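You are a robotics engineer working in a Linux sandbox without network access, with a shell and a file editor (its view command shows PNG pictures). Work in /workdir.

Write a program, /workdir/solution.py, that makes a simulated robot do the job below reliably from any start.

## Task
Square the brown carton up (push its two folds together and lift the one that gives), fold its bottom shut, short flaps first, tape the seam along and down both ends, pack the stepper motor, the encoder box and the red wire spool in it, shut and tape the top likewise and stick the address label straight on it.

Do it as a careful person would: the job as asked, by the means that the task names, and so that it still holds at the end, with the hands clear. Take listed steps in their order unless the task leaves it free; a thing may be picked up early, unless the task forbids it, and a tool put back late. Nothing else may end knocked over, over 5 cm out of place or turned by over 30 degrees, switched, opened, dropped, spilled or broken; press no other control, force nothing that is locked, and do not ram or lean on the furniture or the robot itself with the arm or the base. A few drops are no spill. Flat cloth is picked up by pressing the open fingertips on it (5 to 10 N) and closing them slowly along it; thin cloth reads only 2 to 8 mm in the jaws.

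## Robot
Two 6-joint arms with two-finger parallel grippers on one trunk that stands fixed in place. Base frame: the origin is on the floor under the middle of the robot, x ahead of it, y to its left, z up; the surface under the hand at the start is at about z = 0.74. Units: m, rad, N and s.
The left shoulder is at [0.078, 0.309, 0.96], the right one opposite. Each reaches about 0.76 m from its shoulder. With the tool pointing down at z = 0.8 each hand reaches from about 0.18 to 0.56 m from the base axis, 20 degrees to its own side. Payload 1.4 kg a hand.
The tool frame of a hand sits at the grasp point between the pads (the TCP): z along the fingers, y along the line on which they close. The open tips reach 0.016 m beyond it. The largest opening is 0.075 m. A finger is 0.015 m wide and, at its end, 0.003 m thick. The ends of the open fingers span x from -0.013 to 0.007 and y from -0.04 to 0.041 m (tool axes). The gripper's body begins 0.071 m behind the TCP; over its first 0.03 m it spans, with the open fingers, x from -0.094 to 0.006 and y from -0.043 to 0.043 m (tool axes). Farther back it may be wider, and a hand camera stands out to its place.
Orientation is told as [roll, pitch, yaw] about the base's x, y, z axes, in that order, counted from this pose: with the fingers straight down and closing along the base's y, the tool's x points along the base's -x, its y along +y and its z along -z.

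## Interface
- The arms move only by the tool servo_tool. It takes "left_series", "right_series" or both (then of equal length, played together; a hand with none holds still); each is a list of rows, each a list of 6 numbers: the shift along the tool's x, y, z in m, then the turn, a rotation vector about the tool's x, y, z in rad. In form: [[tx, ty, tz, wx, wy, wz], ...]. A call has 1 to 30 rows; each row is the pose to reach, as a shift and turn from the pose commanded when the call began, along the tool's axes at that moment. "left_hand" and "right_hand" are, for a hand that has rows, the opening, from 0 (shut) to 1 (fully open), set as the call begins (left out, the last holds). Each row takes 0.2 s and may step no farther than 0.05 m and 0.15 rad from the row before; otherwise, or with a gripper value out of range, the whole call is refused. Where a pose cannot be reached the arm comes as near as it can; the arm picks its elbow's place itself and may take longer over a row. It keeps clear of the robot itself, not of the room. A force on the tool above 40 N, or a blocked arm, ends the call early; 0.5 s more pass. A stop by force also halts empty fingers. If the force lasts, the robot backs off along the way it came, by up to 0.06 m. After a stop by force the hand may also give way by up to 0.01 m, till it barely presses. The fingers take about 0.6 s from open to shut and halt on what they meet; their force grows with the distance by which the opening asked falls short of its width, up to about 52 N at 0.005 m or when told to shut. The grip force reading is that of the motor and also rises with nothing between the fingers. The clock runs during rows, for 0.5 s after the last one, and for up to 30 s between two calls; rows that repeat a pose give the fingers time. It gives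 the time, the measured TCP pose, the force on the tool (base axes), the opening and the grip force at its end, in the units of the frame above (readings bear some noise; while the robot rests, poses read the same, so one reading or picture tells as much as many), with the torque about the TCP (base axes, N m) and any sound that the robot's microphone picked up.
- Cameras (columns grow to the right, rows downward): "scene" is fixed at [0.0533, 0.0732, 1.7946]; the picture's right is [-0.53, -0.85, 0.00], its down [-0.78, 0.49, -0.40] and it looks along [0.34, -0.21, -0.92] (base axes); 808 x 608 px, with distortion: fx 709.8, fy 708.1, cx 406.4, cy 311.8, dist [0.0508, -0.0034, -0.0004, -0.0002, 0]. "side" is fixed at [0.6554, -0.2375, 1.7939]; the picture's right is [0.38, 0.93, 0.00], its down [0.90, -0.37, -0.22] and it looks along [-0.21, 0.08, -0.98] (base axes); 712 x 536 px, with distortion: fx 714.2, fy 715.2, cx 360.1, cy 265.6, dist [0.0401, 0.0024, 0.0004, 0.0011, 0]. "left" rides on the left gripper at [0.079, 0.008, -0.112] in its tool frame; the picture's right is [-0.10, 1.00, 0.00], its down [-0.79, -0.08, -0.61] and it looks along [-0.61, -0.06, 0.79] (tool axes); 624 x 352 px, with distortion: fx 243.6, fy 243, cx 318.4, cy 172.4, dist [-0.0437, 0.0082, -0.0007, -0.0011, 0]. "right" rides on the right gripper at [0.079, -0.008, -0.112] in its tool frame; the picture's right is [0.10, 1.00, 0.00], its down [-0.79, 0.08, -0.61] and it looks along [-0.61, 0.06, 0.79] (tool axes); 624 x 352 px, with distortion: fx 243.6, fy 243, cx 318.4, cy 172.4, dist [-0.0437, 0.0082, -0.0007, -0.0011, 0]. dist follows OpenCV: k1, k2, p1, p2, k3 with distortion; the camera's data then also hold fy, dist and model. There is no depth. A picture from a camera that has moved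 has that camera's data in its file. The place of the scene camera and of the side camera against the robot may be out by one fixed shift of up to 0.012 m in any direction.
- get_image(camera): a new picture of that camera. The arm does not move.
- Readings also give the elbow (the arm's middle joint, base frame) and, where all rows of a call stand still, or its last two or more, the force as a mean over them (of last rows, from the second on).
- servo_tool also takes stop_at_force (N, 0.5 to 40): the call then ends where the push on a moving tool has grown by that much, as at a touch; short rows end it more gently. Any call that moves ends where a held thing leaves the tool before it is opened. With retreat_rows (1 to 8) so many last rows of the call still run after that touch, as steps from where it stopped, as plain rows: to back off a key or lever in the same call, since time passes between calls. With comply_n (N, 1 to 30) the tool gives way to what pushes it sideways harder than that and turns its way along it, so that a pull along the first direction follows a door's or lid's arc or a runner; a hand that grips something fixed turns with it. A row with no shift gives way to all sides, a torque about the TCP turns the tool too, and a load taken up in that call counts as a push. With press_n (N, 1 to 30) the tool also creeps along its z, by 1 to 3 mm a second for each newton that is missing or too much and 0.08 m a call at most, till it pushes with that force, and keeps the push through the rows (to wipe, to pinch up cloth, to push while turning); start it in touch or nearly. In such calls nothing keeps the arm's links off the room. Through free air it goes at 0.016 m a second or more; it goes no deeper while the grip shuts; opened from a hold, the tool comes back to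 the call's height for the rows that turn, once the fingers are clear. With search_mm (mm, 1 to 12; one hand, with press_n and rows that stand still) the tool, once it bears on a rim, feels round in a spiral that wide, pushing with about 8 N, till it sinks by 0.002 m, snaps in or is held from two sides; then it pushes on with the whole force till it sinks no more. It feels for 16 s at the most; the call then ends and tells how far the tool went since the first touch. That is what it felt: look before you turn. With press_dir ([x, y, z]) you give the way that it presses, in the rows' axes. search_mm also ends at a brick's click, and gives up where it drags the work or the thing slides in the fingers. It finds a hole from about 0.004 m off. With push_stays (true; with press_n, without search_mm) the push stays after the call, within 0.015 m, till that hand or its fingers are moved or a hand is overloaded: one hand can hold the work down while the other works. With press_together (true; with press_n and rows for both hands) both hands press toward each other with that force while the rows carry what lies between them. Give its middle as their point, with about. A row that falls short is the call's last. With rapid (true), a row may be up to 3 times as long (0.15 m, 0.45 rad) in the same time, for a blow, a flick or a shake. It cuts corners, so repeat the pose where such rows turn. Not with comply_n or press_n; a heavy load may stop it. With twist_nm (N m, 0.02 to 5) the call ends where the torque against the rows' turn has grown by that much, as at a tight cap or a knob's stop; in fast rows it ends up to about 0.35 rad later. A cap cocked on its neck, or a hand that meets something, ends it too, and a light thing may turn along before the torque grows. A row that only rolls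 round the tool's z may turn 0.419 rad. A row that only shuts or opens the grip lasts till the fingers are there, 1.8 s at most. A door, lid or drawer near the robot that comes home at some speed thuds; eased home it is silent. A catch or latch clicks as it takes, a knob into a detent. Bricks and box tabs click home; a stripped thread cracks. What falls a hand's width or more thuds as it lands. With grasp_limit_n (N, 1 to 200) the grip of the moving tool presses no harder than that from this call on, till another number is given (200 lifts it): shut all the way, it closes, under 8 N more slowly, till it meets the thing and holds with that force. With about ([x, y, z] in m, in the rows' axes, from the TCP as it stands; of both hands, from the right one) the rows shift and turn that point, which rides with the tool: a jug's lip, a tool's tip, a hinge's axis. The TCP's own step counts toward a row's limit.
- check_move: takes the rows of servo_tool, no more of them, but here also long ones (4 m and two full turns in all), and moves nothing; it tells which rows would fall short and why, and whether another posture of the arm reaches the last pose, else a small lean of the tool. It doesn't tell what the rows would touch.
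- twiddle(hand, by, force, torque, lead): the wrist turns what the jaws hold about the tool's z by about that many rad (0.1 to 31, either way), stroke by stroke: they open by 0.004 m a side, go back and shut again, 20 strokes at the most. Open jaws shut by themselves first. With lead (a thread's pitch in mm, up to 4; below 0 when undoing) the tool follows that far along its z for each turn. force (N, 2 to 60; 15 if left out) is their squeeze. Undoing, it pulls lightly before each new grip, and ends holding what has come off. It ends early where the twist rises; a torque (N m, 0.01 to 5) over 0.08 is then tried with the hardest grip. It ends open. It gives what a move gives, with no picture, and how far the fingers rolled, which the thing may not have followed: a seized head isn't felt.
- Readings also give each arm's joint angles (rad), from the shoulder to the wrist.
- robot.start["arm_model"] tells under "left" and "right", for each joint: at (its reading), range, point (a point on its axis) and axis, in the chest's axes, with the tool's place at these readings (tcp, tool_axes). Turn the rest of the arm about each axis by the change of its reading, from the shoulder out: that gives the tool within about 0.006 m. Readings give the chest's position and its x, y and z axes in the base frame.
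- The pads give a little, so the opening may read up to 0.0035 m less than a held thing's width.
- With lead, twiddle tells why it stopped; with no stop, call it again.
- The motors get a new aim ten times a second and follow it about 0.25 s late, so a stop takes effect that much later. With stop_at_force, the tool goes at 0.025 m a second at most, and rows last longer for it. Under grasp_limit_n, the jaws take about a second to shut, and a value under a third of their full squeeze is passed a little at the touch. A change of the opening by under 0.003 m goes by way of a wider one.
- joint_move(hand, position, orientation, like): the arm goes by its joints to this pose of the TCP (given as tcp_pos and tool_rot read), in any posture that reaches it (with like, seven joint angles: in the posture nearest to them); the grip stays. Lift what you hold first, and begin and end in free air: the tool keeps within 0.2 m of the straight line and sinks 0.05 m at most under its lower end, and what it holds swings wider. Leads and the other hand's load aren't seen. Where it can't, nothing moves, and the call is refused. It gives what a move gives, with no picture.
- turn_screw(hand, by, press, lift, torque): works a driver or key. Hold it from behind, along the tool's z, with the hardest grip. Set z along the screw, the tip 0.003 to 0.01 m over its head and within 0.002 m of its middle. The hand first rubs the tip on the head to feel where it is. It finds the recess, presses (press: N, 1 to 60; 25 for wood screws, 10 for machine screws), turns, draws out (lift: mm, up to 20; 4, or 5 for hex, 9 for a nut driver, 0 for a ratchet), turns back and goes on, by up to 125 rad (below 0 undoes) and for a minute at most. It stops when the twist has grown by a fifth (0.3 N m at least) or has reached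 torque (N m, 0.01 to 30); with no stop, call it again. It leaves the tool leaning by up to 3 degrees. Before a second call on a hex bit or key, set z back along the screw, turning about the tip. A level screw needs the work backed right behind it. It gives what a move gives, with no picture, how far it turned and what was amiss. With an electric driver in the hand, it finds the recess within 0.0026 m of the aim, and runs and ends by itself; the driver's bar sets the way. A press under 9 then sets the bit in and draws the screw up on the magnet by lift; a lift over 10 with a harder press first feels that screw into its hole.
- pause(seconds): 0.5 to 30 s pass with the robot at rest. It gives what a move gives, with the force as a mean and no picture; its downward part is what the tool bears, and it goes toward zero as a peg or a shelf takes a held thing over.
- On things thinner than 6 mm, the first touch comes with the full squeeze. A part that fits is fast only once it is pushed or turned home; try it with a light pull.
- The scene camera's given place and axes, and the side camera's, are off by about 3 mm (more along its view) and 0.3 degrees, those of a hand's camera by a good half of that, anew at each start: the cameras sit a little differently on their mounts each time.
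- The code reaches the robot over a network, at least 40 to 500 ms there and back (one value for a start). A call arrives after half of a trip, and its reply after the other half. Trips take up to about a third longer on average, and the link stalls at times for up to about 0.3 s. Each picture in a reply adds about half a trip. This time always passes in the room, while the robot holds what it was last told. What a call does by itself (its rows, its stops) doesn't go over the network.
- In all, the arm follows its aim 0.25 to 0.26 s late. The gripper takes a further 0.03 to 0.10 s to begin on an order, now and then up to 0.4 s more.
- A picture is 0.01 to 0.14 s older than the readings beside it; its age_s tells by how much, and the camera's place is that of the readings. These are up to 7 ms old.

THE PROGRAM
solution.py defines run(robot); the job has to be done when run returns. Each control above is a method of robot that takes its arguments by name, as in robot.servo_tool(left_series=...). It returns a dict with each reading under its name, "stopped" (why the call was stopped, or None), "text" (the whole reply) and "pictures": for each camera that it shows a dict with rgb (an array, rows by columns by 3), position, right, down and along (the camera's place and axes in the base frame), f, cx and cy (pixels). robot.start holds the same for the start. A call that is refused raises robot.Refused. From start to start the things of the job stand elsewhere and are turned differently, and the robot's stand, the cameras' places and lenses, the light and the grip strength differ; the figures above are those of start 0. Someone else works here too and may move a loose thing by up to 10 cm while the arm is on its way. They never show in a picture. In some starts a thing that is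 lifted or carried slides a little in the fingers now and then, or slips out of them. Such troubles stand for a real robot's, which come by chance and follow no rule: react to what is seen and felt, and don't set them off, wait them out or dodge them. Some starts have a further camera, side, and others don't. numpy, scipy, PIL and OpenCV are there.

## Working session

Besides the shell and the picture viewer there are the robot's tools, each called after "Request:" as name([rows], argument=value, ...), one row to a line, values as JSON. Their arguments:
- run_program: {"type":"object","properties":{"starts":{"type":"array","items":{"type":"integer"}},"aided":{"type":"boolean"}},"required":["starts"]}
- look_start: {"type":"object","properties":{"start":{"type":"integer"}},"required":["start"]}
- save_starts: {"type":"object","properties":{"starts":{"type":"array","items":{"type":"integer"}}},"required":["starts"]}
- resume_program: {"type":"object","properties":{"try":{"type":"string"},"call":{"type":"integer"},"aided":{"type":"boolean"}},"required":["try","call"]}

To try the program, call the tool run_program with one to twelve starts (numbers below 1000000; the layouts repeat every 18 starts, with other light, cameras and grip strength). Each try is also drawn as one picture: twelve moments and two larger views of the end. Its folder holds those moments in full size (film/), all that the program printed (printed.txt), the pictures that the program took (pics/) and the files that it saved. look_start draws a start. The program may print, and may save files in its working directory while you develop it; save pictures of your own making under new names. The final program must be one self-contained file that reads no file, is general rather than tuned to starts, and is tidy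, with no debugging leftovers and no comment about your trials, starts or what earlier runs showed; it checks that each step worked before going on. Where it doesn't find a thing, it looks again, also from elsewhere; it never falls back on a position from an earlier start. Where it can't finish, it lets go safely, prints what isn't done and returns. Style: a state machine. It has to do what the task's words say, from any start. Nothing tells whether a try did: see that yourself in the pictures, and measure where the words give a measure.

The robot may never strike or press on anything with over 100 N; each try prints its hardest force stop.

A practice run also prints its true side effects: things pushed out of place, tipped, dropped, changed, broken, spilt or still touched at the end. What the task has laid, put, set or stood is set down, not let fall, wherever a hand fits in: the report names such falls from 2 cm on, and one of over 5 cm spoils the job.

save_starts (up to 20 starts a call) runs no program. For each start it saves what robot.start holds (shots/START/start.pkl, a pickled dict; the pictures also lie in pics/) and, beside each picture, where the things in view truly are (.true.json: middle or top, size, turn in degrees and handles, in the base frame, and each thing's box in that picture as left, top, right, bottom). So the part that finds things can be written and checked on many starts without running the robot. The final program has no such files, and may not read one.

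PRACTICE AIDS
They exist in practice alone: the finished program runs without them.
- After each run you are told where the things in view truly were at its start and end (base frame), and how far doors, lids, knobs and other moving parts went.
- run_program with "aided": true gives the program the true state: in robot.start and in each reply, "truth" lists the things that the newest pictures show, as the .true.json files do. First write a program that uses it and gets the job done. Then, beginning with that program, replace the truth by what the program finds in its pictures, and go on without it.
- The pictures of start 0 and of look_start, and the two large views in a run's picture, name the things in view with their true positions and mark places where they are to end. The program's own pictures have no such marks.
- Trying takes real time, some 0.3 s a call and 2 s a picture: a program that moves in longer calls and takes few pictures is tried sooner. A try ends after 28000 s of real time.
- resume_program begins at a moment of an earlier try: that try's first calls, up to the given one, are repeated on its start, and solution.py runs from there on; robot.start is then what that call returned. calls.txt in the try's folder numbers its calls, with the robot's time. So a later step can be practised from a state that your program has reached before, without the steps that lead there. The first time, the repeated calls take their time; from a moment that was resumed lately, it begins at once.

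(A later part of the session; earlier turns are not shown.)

```bash
cd /workdir; sed -n 421,760p src/job.py
```

```text
        p = T[..., :3, 3]
        out, inward = p - self.bot.arm[side].base, 0 if middle is None else (middle - p) * [2, 2, 0]
        Z = Rz(np.arctan2(out[..., 1], out[..., 0]))
        return frame(p + height * (EZ + inward), Z @ Ry(-2.6 * max(height - 0.025, 0)) @ Z.swapaxes(-1, -2) @ T[..., :3, :3])

    def find_from_above(self, side, name, T):
        """Looks at a thing with the hand turned as for the grasp T, so that the arm's flaws are alike in both."""
        distance = 0.27 if name == GUN else 0.19
        above = shifted(self.eyes.vantage(side, V(*self.places[name][:2], T[2, 3]), T[:3, :3], distance), 0, 0, 0.01)
        if self.limb(side, OPEN).rate(above, self.obstacles(side), False)[1][0] > 0.4:
            self.travel(side, above, OPEN)
            views = without([self.shoot(side)], solids([b for other, place in self.places.items() if other != name for b in boxes_of(other, place)]))
            fit = self.eyes.fit(views, [model_of(name, self.places[name], 0.006)], (14, 10, 6, 4, 3))
            if self.accept(name, fit) is None and not self.visits['doubt']:
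                self.visits['doubt'] = 1
                raise Trouble('the %s is no longer where it was seen' % name)
        self.visits['doubt'] = 0

    def take(self, side, name, T, grasp):
        """Comes down on a thing to the pose T, grips it and lifts it; the grasp is the hand's pose in the thing's frame."""
        bot = self.bot
        way = [self.raised(side, T, z) for z in (0.06, 0.025, 0)]
        self.travel(side, way[0], OPEN)
        lack = (way[0] - bot.pose(side))[:3, 3]
        bot.move({side: [shifted(pose, lack) for pose in way[:2]]}, 0.1)
        bot.settle({side: way[1]})
        bot.move({side: shifted(bot.aim(side), 0, 0, -0.025)}, 0.08)
        bot.grip({side: WIDTH[name] + 0.016}, 2)
        bot.grip({side: 0}, 6, grasp_limit_n=200 if name == GUN else 35)
        self.note('gripped', bot.opening(side), (bot.pose(side) - T)[:3, 3])
        if not 0.7 < bot.opening(side) / WIDTH[name] < 1.45 or gap(bot.pose(side), T)[0] > 0.016:
            self.let_go(side, OPEN)
            raise Trouble('the %s was not gripped' % name)
        bot.holding[side] = Held(name, shifted(grasp, 0, 0, bot.pose(side)[2, 3] - T[2, 3]))
        bot.move({side: [self.raised(side, bot.aim(side), z) for z in (0.025, 0.07)]}, 0.08)

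    def put(self, side, goal, height=0.06, middle=None):
        """Sets what the hand holds down at this pose."""
        bot, (name, grasp) = self.bot, self.bot.holding[side]
        T = goal @ grasp
        way = [self.raised(side, T, z, middle) for z in np.linspace(height, 0.025, 5)]
        self.travel(side, way[0], speed=0.16)
        lack = (way[0] - bot.pose(side))[:3, 3]
        bot.move({side: [shifted(pose, lack) for pose in way]}, 0.12)
        if bot.pose(side)[2, 3] < way[-1][2, 3] + 0.02:
            bot.settle({side: way[-1]})
            bot.move({side: shifted(bot.aim(side), (T - way[-1])[:3, 3] - (0.013 if name == GUN else 0.005) * EZ)}, 0.06, rest=1)
        self.note('put', bot.opening(side), (bot.pose(side) - T)[:3, 3])
        if bot.opening(side) < WIDTH[name] / 2 or bot.pose(side)[2, 3] > T[2, 3] + 0.016:
            bot.move({side: way[::-1]}, 0.12)
            raise Trouble('the %s could not be set down' % name)
        self.places[name] = V(*goal[:2, 3], heading(goal[:3, 0]))
        self.let_go(side, bot.opening(side) + (0.04 if name == GUN else 0.014), height, middle)

    def let_go(self, side, opening, height=0.06, middle=None):
        self.bot.holding.pop(side, None)
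        self.bot.grip({side: opening}, 3, grasp_limit_n=200)
        self.bot.move({side: [self.raised(side, self.bot.pose(side), z, middle) for z in np.linspace(0, height, 5)[1:]]}, 0.15)

    def align(self):
        """Slides the flat carton to its spot under two fingertips."""
        bot = self.bot
        self.sight(FLAT, SIDES, (0.3, 0.33))
        start = self.places[FLAT]
        step = self.flat_spot() - start
        step[2] = wrap(step[2])
        if (abs(step) < [0.03, 0.018, rad(6)]).all():
            return 'raise_fold'
        if min(self.wanted_room().flat[np.linalg.norm(MAP - self.places[name][:2], axis=-1).argmin()] for name in ITEMS) < 0.025:
            return 'make_room'
        step /= max(1, abs(step[2]) / rad(50))
        ways = {}
        for side in SIDES:
            spots = [V(*(start + t * step)[:2], TABLE + 0.009) + OUT[side] * 0.1 * level(math.pi / 2 + (t - 0.5) * step[2]) for t in np.linspace(0, 1, 5)]
            Rs = orientations(range(-120, 121, 15), (20, 30, 40, 50), (0,))
            Rs = Rs[Rs[:, 1, 2] * OUT[side] < -0.1]
            marks = np.min([self.limb(side, 0).rate(tip_at(p, Rs), self.obstacles(None, [FLAT]))[1] for p in spots], 0)
            ways[side] = [tip_at(p, Rs[np.argmax(marks - 0.1 * Rs[:, 1, 2] * OUT[side] - 0.3 * Rs[:, 2, 2])]) for p in spots]
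            self.note(side, describe(ways[side][0]), marks.max())
        self.both_to({s: shifted(ways[s][0], 0, 0, 0.03) for s in SIDES}, dict.fromkeys(SIDES, 0.0))
        bot.move({s: bot.arm[s].loaded(ways[s][0], -6 * EZ) for s in SIDES}, 0.08)
        ends = {s: (bot.pose(s) + ways[s][-1] - ways[s][0])[:3, 3] for s in SIDES}
        self.note('pressed')
        bot.move({s: [bot.arm[s].loaded(T, -6 * EZ) for T in ways[s][1:]] for s in SIDES}, 0.07)
        for _ in range(3):
            lack = {s: (ends[s] - bot.pose(s)[:3, 3]) * [1, 1, 0] for s in SIDES}
            self.note('dragged', *lack.values())
            if max(map(norm, lack.values())) > 0.006:
                bot.move({s: shifted(bot.aim(s), lack[s].clip(-0.02, 0.02)) for s in SIDES}, 0.07)
        bot.move({s: [bot.pose(s), shifted(bot.pose(s), 0, 0, 0.05)] for s in SIDES}, 0.12)
        self.places[FLAT] = start + step
        return 'align'

    def both_to(self, goals, openings):
        """Both hands to their poses, first the one whose goal is freer of the other arm."""
        def room(side):
            q = self.bot.arm[side].solve(goals[side])[0]
            return self.limb(side).clearance(q[None], self.obstacles(side)[-1:]).min()
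        order = sorted(SIDES, key=room, reverse=True)
        if room(order[0]) < 0.02:
            self.park(order[1])
        for side in order:
            self.travel(side, goals[side], openings[side])

    def backstop(self, F, reach, tilt):
        """The left fingertips, lying this far to the left of F and pointing at it."""
        tip = apply(F, [reach + .003 * math.cos(tilt), 0, .003 * math.sin(tilt)])
        return self.best('left', tip, [tilted(heading(-F[:3, 0]) + rad(turn), tilt, rad(roll)) for turn in (0, 12, 24, 36) for roll in (-90, 90)])

    def touch_table(self, poses):
        """Lowers the hands until their tips rest on the table; gives the poses at the heights felt."""
        bot = self.bot
        bot.settle({s: shifted(T, 0, 0, 0.025) for s, T in poses.items()})
        bot.move({s: shifted(bot.aim(s), 0, 0, -0.036) for s in poses}, 0.03, rest=1)
        rise = {s: tip_of(bot.pose(s))[2] - tip_of(T)[2] for s, T in poses.items()}
        if max(rise.values()) > 0.011:
            raise Trouble('a hand has come down on something')
        return {s: shifted(T, 0, 0, rise[s]) for s, T in poses.items()}

    def raise_fold(self):
        """Pushes the two folds together and lifts the right one, till the carton stands open."""
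        bot, F = self.bot, on_table(*self.places[FLAT])
        along, half, attempt = F[:3, 0], LONG + SHORT, self.visits['raise_fold'] - 1
        # The carton gives most easily when the left fingertip's edge meets the crease itself.
        tilts = ((35, 0), (28, -4), (42, 3))[attempt % 3]
        poses = {'left': self.backstop(F, half + 0.014, rad(tilts[0])),
                 'right': self.best('right', apply(F, [-half - 0.017, 0, 0]), [tilted(heading(along), rad(tilts[1]), rad(r)) for r in (90, -90)])}
        self.both_to({s: shifted(poses[s], 0, 0, 0.025) for s in SIDES}, dict.fromkeys(SIDES, 0.0))
        poses = self.touch_table(poses)
        self.note('down')
        poses['right'] = shifted(poses['right'], 0, 0, 0.002)
        bot.move({'right': poses['right']}, 0.06)
        bot.settle({'right': poses['right']})
        bot.move({'right': shifted(bot.aim('right'), 0.052 * along)}, 0.05, rest=1)
        self.note('touch', *[tip_of(bot.pose(s)) - tip_of(poses[s]) for s in SIDES])
        poses = {s: shifted(T, along * ((tip_of(bot.pose(s)) - tip_of(T)) @ along)) for s, T in poses.items()}

        def push(angle, force, lift=1.0):
            a, sink = rad(angle), np.interp(angle, (20, 90), (0, 0.025))
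            fold = shifted(poses['right'], 2 * SHORT * (1 - math.cos(a)) * along + (2 * SHORT - sink) * math.sin(a) * EZ)
            return {'left': bot.arm['left'].loaded(poses['left'], -force * along - 5 * EZ), 'right': bot.arm['right'].loaded(fold, force * along + lift * EZ)}

        def span():
            return norm(tip_of(bot.pose('left')) - tip_of(bot.pose('right')))
        self.both([push(0, 4, 0), push(0, 10, 0)], 0.05)
        flat = span()
        self.note('push', flat)
        if abs(flat - 2 * half) > 0.02:
            raise Trouble('the fingertips have missed the folds')
        for args in ((10, 10), (12, 15), (14, 20), (25, 14), (40, 10)):
            bot.move(push(*args), 0.06)
            self.note('push', *args, span())
        opened = span() < flat - 0.012
        self.both([push(a, f) for a, f in (((55, 4), (70, 3), (90, 2), (80, 0)) if opened else ((20, 6), (3, 3), (3, 0)))], 0.08)
        self.note('raised')
        self.both([{'left': poses['left'], 'right': push(45 * opened, 0)['right']},
                   {'left': shifted(poses['left'], 0.02 * along + 0.05 * EZ), 'right': shifted(push(30 * opened, 0)['right'], 0.05 * EZ - 0.015 * along)}], 0.1)
        self.note('free')
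        if not opened:
            return 'align'
        self.carton = Carton(LYING, False, np.r_[apply(F, [SHORT + 0.008, 0, 0])[:2], heading(along), np.zeros(5)]).leaning(rad(-64))
        del self.places[FLAT]
        return 'square_up'

    def both(self, steps, speed, **options):
        self.bot.move({side: [step[side] for step in steps] for side in steps[0]}, speed, **options)

    def square_up(self):
        """Folds the walls on past square, so that they spring back to square."""
        bot = self.bot
        self.examine([self.carton.leaning(rad(shear)) for shear in (-82, -64, -42, -10)], folds=0.02)
        angle = 90 + deg(self.carton.numbers[3])
        if angle > 78 - 6 * self.visits['square_up']:
            return 'stand_up'
        F = on_table(*self.carton.leaning(0).numbers[:3])
        if angle < 13:
            self.places[FLAT], self.carton = self.carton.leaning(-math.pi / 2).numbers[:3], None
            return 'align'
        along, stop, lean, fork = F[:3, 0], self.backstop(F, LONG + 0.012, rad(54)), rad(23), 0.064

        def corner(degrees, tilt, right=0.0, up=0.0):
            """The open right hand astride the upper right edge: one finger pushes that on, the other bears on the upper wall."""
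            a = rad(degrees)
            edge = V(-LONG - BOARD - 2 * SHORT * math.cos(a) - right, 0, 2 * BOARD + 2 * SHORT * math.sin(a) + up)
            outer = edge + fork * math.sin(lean) * V(1 / math.tan(max(a, math.pi / 2 - lean)), 0, -1)
            R = Rz(heading(along) - math.pi / 2) @ Rx(lean) @ tilted(0, rad(tilt))
            return tip_at(apply(F, outer + fork / 2 * V(math.cos(lean), 0, math.sin(lean))), R)

        def press(degrees, push, down, right=0.0):
            return bot.arm['right'].loaded(corner(degrees, tilt, right), push * along - down * EZ)
        tilt = max((15, 25, 35), key=lambda t: min(self.limb('right').rate([corner(a, t) for a in (angle, 90, 115)], TRUNK)[1].min(), 0.9))
        self.both_to({'left': shifted(stop, 0, 0, 0.025), 'right': corner(angle, tilt, 0.02, 0.05)}, {'left': 0.0, 'right': fork})
        stop = self.touch_table({'left': stop})['left']
        bot.move({'right': [corner(angle, tilt, 0.016, 0.004), corner(angle, tilt)]}, 0.1)
        F = shifted(F, 0.01 * along)
        bot.move({'right': [press(a, 2, np.interp(a, (45, 90), (0, 4))) for a in np.linspace(angle, 92, 7)]}, 0.08, rest=1)
        self.note('bear', (bot.pose('right') - corner(92, tilt))[:3, 3])
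        if bot.pose('right')[2, 3] < corner(92, tilt)[2, 3] - 0.007:
            raise Trouble('the carton has slipped from under the hand')
        bot.move({'left': stop})
        bot.move({'right': [press(100, 2, 6), press(107, 1, 10)]}, 0.08, rest=1)
        self.note('bear', (bot.pose('right') - corner(107, tilt))[:3, 3])
        bot.move({'left': [shifted(stop, 0.03 * along + 0.015 * EZ), shifted(stop, 0.08 * along + 0.08 * EZ)]}, 0.15)
        self.travel('left', tip_at(tip_of(stop) + 0.13 * along + 0.17 * EZ, tilted(rad(-40), rad(45))))
        # From here on it is enough to press down: the lower wall slides away to the right.
        bot.move({'right': [press(118, 0, 10, 0.02), press(137, 0, 10, 0.065)]}, 0.06, rest=2)
        self.note('bear', (bot.pose('right') - corner(135, tilt, 0.06))[:3, 3])
        bot.move({'right': [press(130, 0, 3, 0.055), press(115, 0, 3, 0.03), press(100, 0, 2, 0.005), corner(88, tilt), corner(86, tilt, 0.015, 0.06)]}, 0.08)
        self.note('free')
        self.carton = self.carton.changed(place=[*F[:2, 3], heading(along)], shear=0)
        return 'square_up'

    def end_grasp(self, side, path, offset, spins):
        """The poses in which a hand's closed tips best bear on its end of the carton along the path, and their mark."""
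        out, askew = OUT[side] * EX, Rz(heading(path[4][:3, 0]))
        slants = [(rad(slant), V(0, math.cos(a), math.sin(a))) for slant in range(15, 46 if spins.any() else 66, 10) for a in np.radians(range(0, 360, 15))]
        Rs = np.array([axes_zy(d * math.sin(s) - out * math.cos(s), np.cross(out, d)) @ Rz(rad(roll)) for s, d in slants for roll in range(0, 360, 20)])
        ways = np.array([tip_at(apply(T, (LONG + BOARD + 0.004) * out + offset), askew @ Rs @ Rz(-OUT[side] * spin)) for T, spin in zip(path, spins)])
        limb, boxes = self.limb(side, 0), self.obstacles(None, [CARTON])
        q, mark = limb.rate(ways[0], boxes + self.carton.boxes())
        for poses in [shifted(ways[k], 0.035 * path[k][:3, :3] @ out) for k in (0, -1)] + list(ways[1:]):
            ok = mark > -0.3
            mark[ok] = np.minimum(mark[ok], limb.rate(poses[ok], boxes, False)[1])
        best = np.argmax(np.minimum(mark, 0.7) - Rs[:, :, 2] @ out - 0.02 * ((q - self.bot.angles(side)) ** 2).sum(1))
        return ways[:, best], mark[best]

    def carry(self, stance, place):
        """Takes the carton by its ends between both hands and brings it to this stance and place; tells if they had room for that.

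        To tip it over, they take it on the near side, so that its weight turns it, and they spin along.
        As long as no flap holds it square, they bear somewhat askew, so that their squeeze squares it."""
        bot, start, shear, shares = self.bot, self.carton, self.carton.numbers[3], np.r_[np.linspace(0, 1, 9), 1]
        steps = [start._replace(stance=start.stance + t * (stance - start.stance)).changed(place=start.numbers[:3] + t * (place - start.numbers[:3]), shear=0)
                 for t in shares]
        tipped = stance != start.stance
        offset = tipped * (V(0, -0.002, 0.03) if start.stance == LYING else V(0, -0.032, 0.008))
        askew = start.slack() * (0.008 - (0.02 if shear < 0 else 0.045) * shear)
        path = [shifted(step.pose(), 0, 0, 0.027 * (tipped and 0 < k < 9)) for k, step in enumerate(steps)]
        ways, marks = zip(*(self.end_grasp(side, path, offset + OUT[side] * askew * EY, (stance - start.stance) * shares) for side in SIDES))
        self.note('carry', *['%s %.2f' % (describe(w[0]), m) for w, m in zip(ways, marks)])
        if min(marks) < -0.1:
            return False

        def hold(k, off, force=0.0, shift=0.0):
            line = unit(tip_of(ways[0][k]) - tip_of(ways[1][k]))
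            return {s: bot.arm[s].loaded(shifted(way[k], off * OUT[s] * path[k][:3, 0] + shift), force * (0.1 * tipped * EZ - OUT[s] * line))
                    for s, way in zip(SIDES, ways)}
        clear = 0.028 + 0.04 * abs(shear)
        self.both_to(hold(0, clear), dict.fromkeys(SIDES, 0.0))
        bot.settle(hold(0, clear))
        self.both([hold(0, 0), hold(0, -0.003, 5)], 0.04)
        self.note('squeezed')
        self.both([hold(k, -0.003, 5) for k in range(1, 9)], 0.12)
        lack = np.mean([(way[8] - bot.pose(s))[:3, 3] for s, way in zip(SIDES, ways)], 0)
        self.note('carried', lack)
        shift = lack.clip(-0.015, 0.015) - 0.005 * tipped * EZ
        self.both([hold(-1, -0.003, 5, shift), hold(-1, 0, 0, shift), hold(-1, 0.03, 0, shift)], 0.05)
        self.carton = steps[-1]
        self.note('released')
        return True

    def bring(self, yaw):
        """Slides the standing carton to the work spot and squares it, unless it stands so; tells whether it had to."""
        spot = self.work_spot(yaw)
        leeway = V(0.016, 0.025, rad(4), rad(7 if self.carton.slack() else 90)) * (1 + 0.4 * self.visits['bring'])
        astray = (abs(self.carton.numbers[:4] - [*spot, rad(2)]) > leeway).any()
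        self.visits['bring'] = astray * (self.visits['bring'] + 1)
        if astray and not self.carry(STANDING, spot):
            raise Trouble('the hands have no room to take the carton')
        return astray

    def stand_up(self):
        """Turns the carton so that its open end is up."""
        if self.doubts:
            self.examine(self.doubts)
            if self.carton.sealed:
                self.carton = self.carton.turned(self.stance_seen())
            self.doubts = []
        if self.carton.stance == STANDING:
            return 'flare' if self.carton.sealed else 'fold_short'
        self.doubts = [self.carton] + [self.carton._replace(stance=stance).changed(place=self.work_spot()) for stance in (LYING, STANDING)]
        if not any(self.carry(self.carton.stance + tip, self.work_spot()) for tip in (math.pi / 2, 0)):
            raise Trouble('the hands have no room to take the carton')
        return 'stand_up'

    def on_short_flap(self, side, face, folds, tilts):
        """A hand's closed tips on the outer (1) or inner (-1) face of the short flap on its side, at these folds."""
        bearing = heading(-self.carton.hinge(END[side], 0)[:3, 0])
        strokes = [[tip_at(apply(self.carton.hinge(END[side], rad(fold)), [0.005 * face, 0, 0.058 - 0.003 * face]), tilted(bearing + OUT[side] * rad(turn), rad(tilt)))
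                    for fold, tilt in zip(folds, tilts)] for turn in (15, 5, 25, -5, 35, 45, 55)]
        marks = [min(self.limb(side, 0).rate([shifted(way[0], 0, 0, 0.05 * (face < 0))] + way, TRUNK)[1].min(), 0.7) for way in strokes]
        self.note(side, describe(strokes[np.argmax(marks)][0]), max(marks))
        return strokes[np.argmax(marks)]

    def fold_short(self):
        """Folds both short flaps far down into the carton, so that they stay well inclined."""
        bot = self.bot
        self.examine()
        if self.bring(90):
            return 'fold_short'
        self.carton = self.carton.changed(shear=0)
        folds = np.linspace(*((-75, 140) if self.carton.sealed else (-35, 160)), 9)
        ways = {s: self.on_short_flap(s, 1, folds, np.interp(folds, (0, 90, 135), (60, 44, 29))) for s in SIDES}
        self.both_to({s: ways[s][0] for s in SIDES}, dict.fromkeys(SIDES, 0.0))
        bot.settle({s: ways[s][0] for s in SIDES})
        bot.move({s: ways[s][1:] for s in SIDES}, 0.1, rest=2)
        self.note('short')
        bot.move({s: ways[s][-3:3:-1] + [shifted(ways[s][np.argmin(abs(folds))], 0, 0, 0.03)] for s in SIDES}, 0.13)
        folded = self.carton = self.carton.changed(folds=np.radians([70, 0, 70, 0]))
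        self.examine()
        if (abs(self.carton.numbers - folded.numbers)[:4] < [0.025, 0.025, rad(12), rad(8)]).all():
            return 'fold_long'
        self.carton = self.carton.changed(folds=0)
        return 'fold_short'

    def on_lid(self, x, y, z, force=0.0, tilt=46, turn=10):
        """The left fingertips over the carton's rim, pressing down with this force."""
        S = self.carton.rim()
        return self.bot.arm['left'].loaded(tip_at(apply(S, [x, y, z]), S[:3, :3] @ tilted(math.pi + rad(turn), rad(tilt))), -force * EZ)

    def fold_long(self):
        """Pins the short flaps down, folds the near flap over them and then the far one."""
        bot = self.bot
        self.examine(self.flaps_may_be((70, 0, 70, 0), (83, 0, 87, 42), AJAR))
        if min(self.carton.numbers[5::2]) > rad(42):
            return 'turn'
        if self.bring(88):
            return 'fold_long'
        S = self.carton.rim()

        def pin(side, roll, opening, y, force=0.0, out=0.0, up=0.0):
            """A finger's edge across the rim at one end; rolled, the other finger closes on the near flap."""
            R = S[:3, :3] @ tilted(math.pi * (side == 'left') + OUT[side] * rad(8 + 280 * out * (side == 'right')), rad(62), -OUT[side] * rad(roll))
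            edge = V(0.007, OUT[side] * (opening / 2 + 0.005), -0.009)
            return bot.arm[side].loaded(frame(apply(S, [OUT[side] * (LONG + 0.003 + out), y, up]) - R @ edge, R), -force * EZ, edge)

        def pins(**where):
            return {'left': pin('left', 0, 0, -0.035, **where), 'right': pin('right', 15, OPEN, 0.03, **where)}
        self.note('pins', *[describe(T) + '%.2f' % bot.arm[s].solve(T)[1] for s, T in pins().items()], describe(pin('right', 90, .04, .02)) + '%.2f' % bot.arm['right'].solve(pin('right', 90, .04, .02, 12))[1], bot.arm['left'].solve(self.on_lid(.02, .025, .006, 13))[1])
        self.both_to(pins(out=0.05, up=0.035), {'left': 0.0, 'right': OPEN})
```

```bash
cd /workdir; sed -n 761,1082p src/job.py; cat mk.sh; cat exp/a2.py
```

```text
        self.both([pins(up=0.025), pins(), pins(force=12)], 0.08, rest=1)
        self.note('pinned')
        for roll, opening, y in ((45, OPEN, .03), (70, .065, .025), (85, .05, .02), (90, .04, .02)):
            bot.move({'right': pin('right', roll, opening, y, 12)}, 0.1, grips={'right': opening}, rest=1)
        self.note('claw')
        bot.move({'left': [pins()['left'], pins(out=0.01, up=0.07)['left'], self.on_lid(.06, .02, .07), self.on_lid(.02, .025, .05)]}, 0.15)
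        bot.move({'left': [self.on_lid(.02, .025, .028), self.on_lid(.02, .025, .028, 6)]}, 0.1, rest=1)
        self.note('left on')
        bot.move({'right': pin('right', 90, .065, .02, 2)}, 0.1, grips={'right': .065}, rest=1)
        bot.move({'right': [pin('right', 90, .065, .02, out=out, up=up) for out, up in ((0.008, 0.012), (0.03, 0.028), (0.08, 0.045))]}, 0.06)
        self.note('out')
        bot.move({'left': [self.on_lid(.02, .025, .006, 6), self.on_lid(.02, .025, .006, 11)]}, 0.1, rest=1)
        self.note('flat')
        self.carton = self.carton.changed(folds=np.radians([90, 0, 90, 90]))
        return 'fold_far'

    def fold_far(self):
        """The right fingers reach over the far flap's edge and draw it down, while the left ones hold the near flap."""
        bot, angles, stations = self.bot, (0, 20, 40, 60, 80, 90), []
        self.examine(sides=['right'])
        if self.carton.numbers[7] < rad(78) or abs(apply(inv(self.carton.rim()), tip_of(bot.pose('left')))[1] - 0.03) > 0.03:
            raise Trouble('the near flap is not held flat')
        Rs = Rz(self.carton.numbers[2]) @ orientations(range(-110, -49, 10), (50, 55, 60), (-20, 0, 20))
        for a in angles:
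            H = self.carton.hinge(FAR_SIDE, rad(a))
            dip = np.minimum(np.arctan2(-Rs[:, :, 2] @ H[:3, 2], Rs[:, :, 2] @ H[:3, 0]) % (2 * math.pi), math.pi / 2)
            tips = np.stack([.007 * np.sin(dip) + .022 * np.cos(dip), 0 * dip - .045, FLAP + .007 * np.cos(dip) - .022 * np.sin(dip)], -1)
            stations.append((tip_at(apply(H, tips), Rs), self.obstacles('right', [CARTON]) + self.carton.changed(folds=np.radians([90, a, 90, 90])).boxes()))
        way, mark = self.limb('right', 0).chain(stations)
        self.note('far', describe(way[0]), describe(way[-1]), mark)
        self.travel('right', shifted(way[0], 0, 0, 0.03), 0.0)
        bot.move({'right': [way[0]] + [bot.arm['right'].loaded(T, force * (T[:3, 0] if a < 70 else -EZ), (0, 0, -0.005))
                                       for T, a, force in zip(way, angles, (7, 7, 6, 6, 7, 10))]}, 0.07, rest=1)
        self.note('far flat')
        bot.move({'left': [self.on_lid(.02, .025, .006), self.on_lid(.04, .04, .08)]}, 0.1)
        bot.move({'right': way[:2:-1] + [shifted(way[3], 0, 0, 0.04)]}, 0.12)
        self.note('free')
        self.carton = self.carton.changed(folds=np.radians(AJAR))
        return 'turn'

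    def turn(self):
        """Turns the carton so that the tape gun can be led along its seam."""
        self.examine(self.flaps_may_be(90, AJAR))
        return 'turn' if self.bring(86 + 100 * self.work_spot()[0]) else 'take_gun'

    def at_gun(self, poses):
        """The number of the first of these poses that the right hand can come down to."""
        marks = np.min([self.limb('right', OPEN).rate(shifted(np.array(poses), 0, 0, z), TRUNK)[1] for z in (0, 0.06)], 0)
        self.note('gun ()', marks.max(), np.argmax(np.minimum(marks, 0.3) - 0.004 * np.arange(len(marks))))
        return np.argmax(np.minimum(marks, 0.3) - 0.004 * np.arange(len(marks)))

    def sight_gun(self):
        """Where someone else has moved the tape gun, that is its place from now on."""
        before = self.places[GUN]
        if self.sight(GUN, ['right'], (0.27, 0.3)) > 0.04 and not self.gun_lost:
            self.gun_home = self.gun_home + self.places[GUN] - before
        self.gun_lost = False

    def take_gun(self):
        """The hand comes at the handle as nearly square as it can reach; the gun turns to suit it as the jaws shut."""
        self.sight_gun()
        T = on_table(*self.places[GUN]) @ GUN_GRASP
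        poses = [frame(T[:3, 3], Rz(rad(turn)) @ T[:3, :3]) for turn in sorted(range(-24, 27, 2), key=abs)]
        self.take('right', GUN, poses[self.at_gun(poses)], GUN_GRASP)
        return 'tape'

    def tape(self):
        """Rolls tape up the right end, along the seam and down the left end, and cuts it; the left hand holds the carton."""
        bot, grasp, self.laid_whole = self.bot, self.bot.holding['right'].grasp, False
        end, low = LONG + RIDE, -0.048
        # What the touches show of the roller's reading, and what the aim has to add for the friction in the arm.
        zero, trim = np.zeros(3), np.zeros(3)

        def aim(x, z, lean, fx=0, fz=0):
            T = gun_at(S, V(x, 0, z) + zero + trim, lean) @ grasp
            return bot.arm['right'].loaded(T, np.array([GUN_WEIGHT * EZ, S[:3, :3] @ V(fx, 0, fz)]), apply(inv(grasp), [GUN_CENTRE, ROLLER]))

        def roll(free, *points, speed=0.05, rest=0):
            """Through these points; along the free axes the roller is then steered back to its way."""
            bot.move({'right': [aim(*point) for point in points]}, speed, rest=rest)
            place = apply(inv(S) @ bot.pose('right') @ inv(grasp), ROLLER) - zero
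            trim[:] = np.clip(trim + 0.5 * (V(points[-1][0], 0, points[-1][1]) - place), -0.025, 0.025) * [axis in free for axis in 'xyz']
            self.roller_note(S, place, points[-1])
            return place
        self.examine([self.carton], ['left'])
        S = self.carton.rim()
        self.travel('right', aim(-end - 0.05, low + 0.01, 86), speed=0.16)
        roll('yz', (-end - 0.03, low, 86), speed=0.08)
        self.travel('left', self.on_lid(.01, 0, .08, turn=0), OPEN)
        bot.move({'left': [self.on_lid(.01, 0, .035, turn=0), self.on_lid(.01, 0, .012, 8, turn=0)]}, 0.1)
        bot.move({'left': self.on_lid(.01, 0, .008, 14, turn=0)}, 0.1, grips={'left': 0.045}, rest=1)
        self.note('held')
        if abs(apply(inv(S), tip_of(bot.pose('left')))[2]) > 0.02:
            raise Trouble('the flaps do not lie flat')
        bot.listen()
        zero[0] = roll('yz', (-end + 0.005, low, 86), (-end + 0.005, low, 86, 5), rest=2)[0] + end
        roll('yz', (-end, -0.03, 86, 5))
        first = bot.listen().replace('snap', '')
        roll('yz', (-end, -0.012, 86, 5))
        # Pressed against the edge, the roller would leap far over it and break the tape; so it steps over it.
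        roll('xy', (-end, -0.003, 86, 5), (-end, 0, 86), (-end, RIDE + 0.012, 86))
        first += bot.listen()
        roll('xy', (-0.103, RIDE + 0.012, 85))
        roll('xy', (-0.103, RIDE, 84), (-0.103, RIDE, 84, 0, -7), rest=1)
        zero[2] = roll('xy', (-0.07, RIDE, 80, 0, -10))[2] - RIDE
        hold = self.beside_seam(S, grasp)
        bot.move({'left': [self.on_lid(.01, 0, .01, turn=0), self.on_lid(.05, -.02, .03, turn=0)]}, 0.15)
        bot.swing({'left': [bot.arm['left'].solve(shifted(hold, 0, 0, 0.02))[0]]}, grips={'left': 0.0})
        bot.move({'left': [hold, bot.arm['left'].loaded(hold, -16 * EZ)]}, 0.1)
        self.note('beside')
        for x, lean in ((-0.02, 75), (0.02, 66), (0.06, 55), (0.09, 46)):
            roll('xy', (x, RIDE, lean, 0, -9))
        roll('xy', (0.1, RIDE, 42, 0, -4))
        for step in range(8):
            z = roll('xy', (0.108 + 0.004 * step, RIDE - 0.002 * step, 36, 0, -2.5), speed=0.04)[2]
            if z < 0:
                break
        trim[0] = 0
        along = bot.listen()
        for z in (min(z, -0.012), -0.03):
            roll('yz', (end, z, 28, -6), speed=0.04)
        last = bot.listen()
        for z in (-0.04, low):
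            roll('yz', (end, z, 28, -6), speed=0.04)
        last += bot.listen().replace('snap', '')
        for lean in (42, 52, 62, 72, 82):
            roll('yz', (end, low + 0.003, lean, -3), speed=0.08)
            if 'snap' in bot.listen():
                break
        # The tape rips as it comes off the roll, every few centimetres, and snaps where it parts.
        self.laid_whole = 'rip' in first and along.count('rip') > 4 and 'rip' in last and 'snap' not in first + along + last
        self.note('taped', [(part.count('rip'), part.count('snap')) for part in (first, along, last)], lean)
        roll('', (0.17, -0.045, 50), (0.17, 0.08, 60), (-0.1, 0.08, 80), (-0.2, 0.06, 80), speed=0.15)
        bot.move({'left': [hold, shifted(hold, 0, 0, 0.04)]})
        return 'return_gun'

    def beside_seam(self, S, grasp):
        """A pose of the left fingertips on the far flap that leaves the gun and its arm their way."""
        way = [gun_at(S, V(x, 0, z), lean) @ grasp for x, z, lean in (
            (-.06, RIDE, 80), (.02, RIDE, 66), (.1, RIDE, 44), (.125, 0, 40), (.125, -.055, 40), (.135, -.05, 70))]
        postures = self.bot.arm['right'].solve(np.array(way))[0]
        boxes = [self.limb('right').body(q) for q in postures] + self.obstacles(None, [CARTON]) + self.carton.changed(folds=math.pi / 2).boxes()
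        Rs = orientations(range(-150, -40, 10), range(40, 76, 7), range(-120, 121, 15))
        limb, poses = self.limb('left', 0), np.concatenate([tip_at(apply(S, [x, -.059, .0045]), Rs) for x in (.06, .085)])
        q, mark = limb.rate(poses, boxes)
        # The robot keeps its arms well apart by itself, and would cut the stroke short for that.
        apart = limb.clearance(q, [Limb(self.bot.arm['right']).body(posture) for posture in postures]).min(1)
        best = np.argmax(np.minimum(mark, 0.6) + 20 * np.minimum(apart, 0.095) - 0.02 * ((q - self.bot.angles('left')) ** 2).sum(1))
        self.note('beside', describe(poses[best]), mark[best], apart[best], self.bot.arm['right'].solve(np.array(way))[1].min())
        return poses[best]

    def return_gun(self):
        self.lay_gun()
        return 'check_seam'

    def check_seam(self):
        self.examine([self.carton.changed(folds=np.radians(folds)) for folds in (90, AJAR, (90, 90, 90, 52))])
        if min(self.carton.numbers[5::2]) < rad(78):
            return 'turn'
        self.carton = self.carton.changed(folds=math.pi / 2)
        if not (self.seam_taped() and self.laid_whole):
            if self.visits['tape'] < 4:
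                return 'turn'
            print('Not done: the tape may still have a gap.')
        self.visits.clear()
        if self.carton.sealed:
            return 'take_label'
        self.carton = Carton(UPENDED, True, np.r_[self.carton.numbers[:3], np.zeros(5)])
        return 'stand_up'

    def lay_gun(self):
        goals = [on_table(*self.gun_home + [0, 0, rad(turn)]) for turn in sorted(range(-24, 27, 2), key=abs)]
        self.put('right', goals[self.at_gun([goal @ self.bot.holding['right'].grasp for goal in goals])])

    def flare(self):
        """Bends the short flaps outward, so that a hand has room to reach in."""
        bot = self.bot
        self.examine()
        if self.bring(90):
            return 'flare'
        folds = 40, 10, -20, -45, -70, -90
        ways = {s: self.on_short_flap(s, -1, folds, (32, 32, 32, 32, 28, 24)) for s in SIDES}
        self.both_to({s: shifted(ways[s][0], 0, 0, 0.05) for s in SIDES}, dict.fromkeys(SIDES, 0.0))
        forces = (0, 0), (0, 0), (1.5, 0), (2, 2), (1, 4), (0, 4.5)
        bot.move({s: [bot.arm[s].loaded(T, out * OUT[s] * self.carton.pose()[:3, 0] - down * EZ) for T, (out, down) in zip(ways[s], forces)]
                  for s in SIDES}, 0.1, rest=2)
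        self.note('flared')
        bot.move({s: ways[s][-2:1:-1] + [shifted(ways[s][1], 0, 0, 0.045)] for s in SIDES}, 0.13)
        self.carton = self.carton.changed(folds=np.radians(FLARED))
        self.examine(folds=0.25)
        return 'pack' if max(self.carton.numbers[4::2]) < rad(-22) else 'flare'

    def pack(self):
        """Puts the next item in; one that lies badly for that is first set nearer."""
        waiting = [name for name in ITEMS if name not in self.packed]
        if not waiting:
            self.fallen_in()  # DEV
            return 'fold_short'
        self.examine()
        if self.bring(90):
            return 'pack'
        name, floor = waiting[0], self.carton.floor()
        if not self.sight_item(name):
            inside = self.fallen_in()
            if inside is None:
                raise Trouble('the %s is not to be seen' % name)
            self.packed[name] = inside
            del self.places[name]
        elif self.shift(name, self.slots(name), 0.7 - 0.35 * self.visits[name]):
            self.packed[name] = inv(floor) @ on_table(*self.places.pop(name), floor[2, 3] - TABLE)
        else:
            self.visits[name] += 1
            self.clear_away(name)
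        return 'pack'

    def take_label(self):
        """Pinches the end of the label that stands out of the feeder, and draws it off."""
        bot = self.bot
        if 'left' in bot.holding:
            return 'stick_label'
        self.park('right')
        self.sight(LABEL, ['left'], (0.2, 0.24))
        L = on_table(*self.places[LABEL])
        poses = np.array([frame([.046, 0, .075], tilted(math.pi + rad(turn), rad(tilt), rad(roll)))
                          for turn in (0, -12, 12, -24, 24, -36, 36) for tilt in (75, 70, 65) for roll in (90, -90)])
        limb, boxes = self.limb('left', 0.03), self.obstacles(None, [LABEL])
        marks = np.min([limb.rate(shifted(L @ poses, back * L[:3, 0]), boxes, False)[1] for back in (0, 0.04)], 0)
        grasp = poses[np.argmax(np.minimum(marks, 0.6) - 0.006 * np.arange(len(poses)))]
        T = L @ grasp
        self.note('label', describe(T), describe(grasp), marks.max())
        self.travel('left', shifted(T, 0.04 * L[:3, 0]), 0.03)
        bot.settle({'left': shifted(T, 0.04 * L[:3, 0])})
        bot.move({'left': shifted(bot.aim('left'), -0.04 * L[:3, 0])}, 0.06)
        bot.settle({'left': T})
        bot.grip({'left': 0}, 5)
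        self.note('pinched')
        bot.move({'left': [shifted(bot.aim('left'), back * L[:3, 0] + up * EZ) for back, up in ((0.01, 0.02), (0.03, 0.08))]}, 0.05)
        bot.holding['left'] = Held(LABEL, grasp)
        return 'stick_label'

    def label_spot(self, side):
        return self.carton.lid() @ frame([0.025, 0.04 * side, 0])

    def on_label(self, xs, boxes):
        """The poses of the right fingertips, pressing with some force, in a posture that suits these places along the label."""
        spot, Rs = self.label_spot(self.label_side), orientations(range(0, 151, 15), (20, 35, 50), (0,))
        marks = np.min([self.limb('right', 0).rate(tip_at(apply(spot, [x, 0, 0.003]), Rs), boxes)[1] for x in xs], 0)
        R = Rs[np.argmax(np.minimum(marks, 0.7) - 0.3 * Rs[:, 2, 2])]
        self.note('rub', describe(frame(R=R)), marks.max())
        return lambda x, y, z=0.0, force=0.0: self.bot.arm['right'].loaded(tip_at(apply(spot, [x, y, z + 0.003]), R), -force * EZ)

    def stick_label(self):
        """Lays the label lengthwise beside the seam, where the right fingertips pin it till the left ones are away."""
        bot, R = self.bot, Ry(rad(-17)) @ self.bot.holding['left'].grasp[:3, :3]
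        ways = {side: [self.label_spot(side) @ frame([x, 0, z], R) for x, z in ((.03, .07), (.035, .035), (.046, .014), (.086, .014), (.11, .075))]
                for side in (-1, 1)}
        marks = {side: self.limb('left', 0).rate(way, self.obstacles(None, [LABEL]))[1].min() for side, way in ways.items()}
        self.label_side = max(marks, key=marks.get)
        way = ways[self.label_side]
        self.note('lay', describe(way[2]), *marks.values())
        self.travel('left', way[0], speed=0.14)
        bot.settle({'left': way[0]})
        self.label_note()
        tips = self.on_label([-0.025], self.obstacles() + [self.limb('left').body(bot.arm['left'].solve(way[2])[0])])
        self.travel('right', tips(-0.06, 0, 0.05), 0.0)
        way = [shifted(T, bot.lag('left')) for T in way]
        bot.move({'left': way[1:3]}, 0.04, rest=1)
        self.label_note()
        bot.move({'right': [tips(-0.025, 0, 0.025), tips(-0.025, 0), tips(-0.025, 0, force=6)]}, 0.08, rest=1)
        self.label_note()
        del bot.holding['left']
        bot.grip({'left': 0.012})
        bot.move({'left': way[3:]}, 0.06)
        self.label_note()
        bot.move({'right': [tips(-0.025, 0), tips(-0.025, 0, 0.05)]}, 0.1)
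        return 'press_label'

    def press_label(self):
        """Dabs the label down all over; rubbing would drag the carton along."""
        if 'left' in self.bot.holding:
            return 'stick_label'
        self.examine([self.carton])
        self.park('left')
        tips = self.on_label([-0.04, 0.04], self.obstacles())
        self.travel('right', tips(-0.02, 0, 0.04), 0.0)
        for x in (-0.02, 0, 0.02, 0.038, -0.038):
            dabs = [tips(x, y, z, force) for y in (0, -0.018, 0.018) for z, force in ((0.012, 0), (0, 0), (0, 5), (0, 0), (0.012, 0))]
            self.bot.move({'right': dabs}, 0.1)
            self.label_note()
        self.bot.move({'right': tips(-0.038, 0, 0.06)})
        return 'check_label'

    def check_label(self):
        self.examine([self.carton])
        seen, warm, _ = self.top_colours(self.carton.lid(), np.arange(-0.1, 0.1, 0.002), np.arange(-0.074, 0.075, 0.002))
        best = seen.sum((1, 2)).argmax()
        paper = cv2.morphologyEx(np.uint8(np.where(seen[best], warm[best] < 0.25, (seen & (warm < 0.25)).any(0))), cv2.MORPH_OPEN, np.ones((5, 5)))
        if paper.sum() < 500:
            print('The label is not on the carton.')
            return 'take_label'
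        askew = wrap(rad(cv2.minAreaRect(cv2.findNonZero(paper))[2]), math.pi / 2)
        self.note('paper', int(paper.sum()), deg(askew))
        if abs(askew) > rad(10):
            print('Not done: the label sticks %.0f degrees askew.' % abs(deg(askew)))
        return 'tidy'

    def tidy(self):
        """Turns the tape gun back to how it lay, and takes the hands away."""
        self.sight_gun()
        off = self.places[GUN] - self.gun_home
        if norm(off[:2]) > 0.025 or abs(wrap(off[2])) > rad(14):
            self.shift(GUN, Goals(on_table(*self.gun_home)[None], V(1), self.obstacles(None, [GUN])))
            return 'tidy'
        self.park(*SIDES)

    def best(self, side, tip, Rs, opening=0.0):
        """Of the poses with these tool axes and the fingertips there, the first that suits the arm well."""
        poses = tip_at(tip, np.array(Rs))
        marks = self.limb(side, opening).rate(poses, self.obstacles(None, [FLAT, CARTON]))[1]
        best = np.argmax(np.minimum(marks, 0.6) - 0.02 * np.arange(len(marks)))
        self.note('best', describe(poses[best]), marks[best])
        return poses[best]
#!/bin/bash
cd /workdir; cat src/kin.py src/bot.py src/plan.py src/see.py src/find.py src/carton.py src/job.py src/dev.py "$@" > solution.py; python3 -m py_compile solution.py && echo built
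def run(robot): harness(robot, Dev, main)
def main(j):
    j.drive('survey', None, 90)
```

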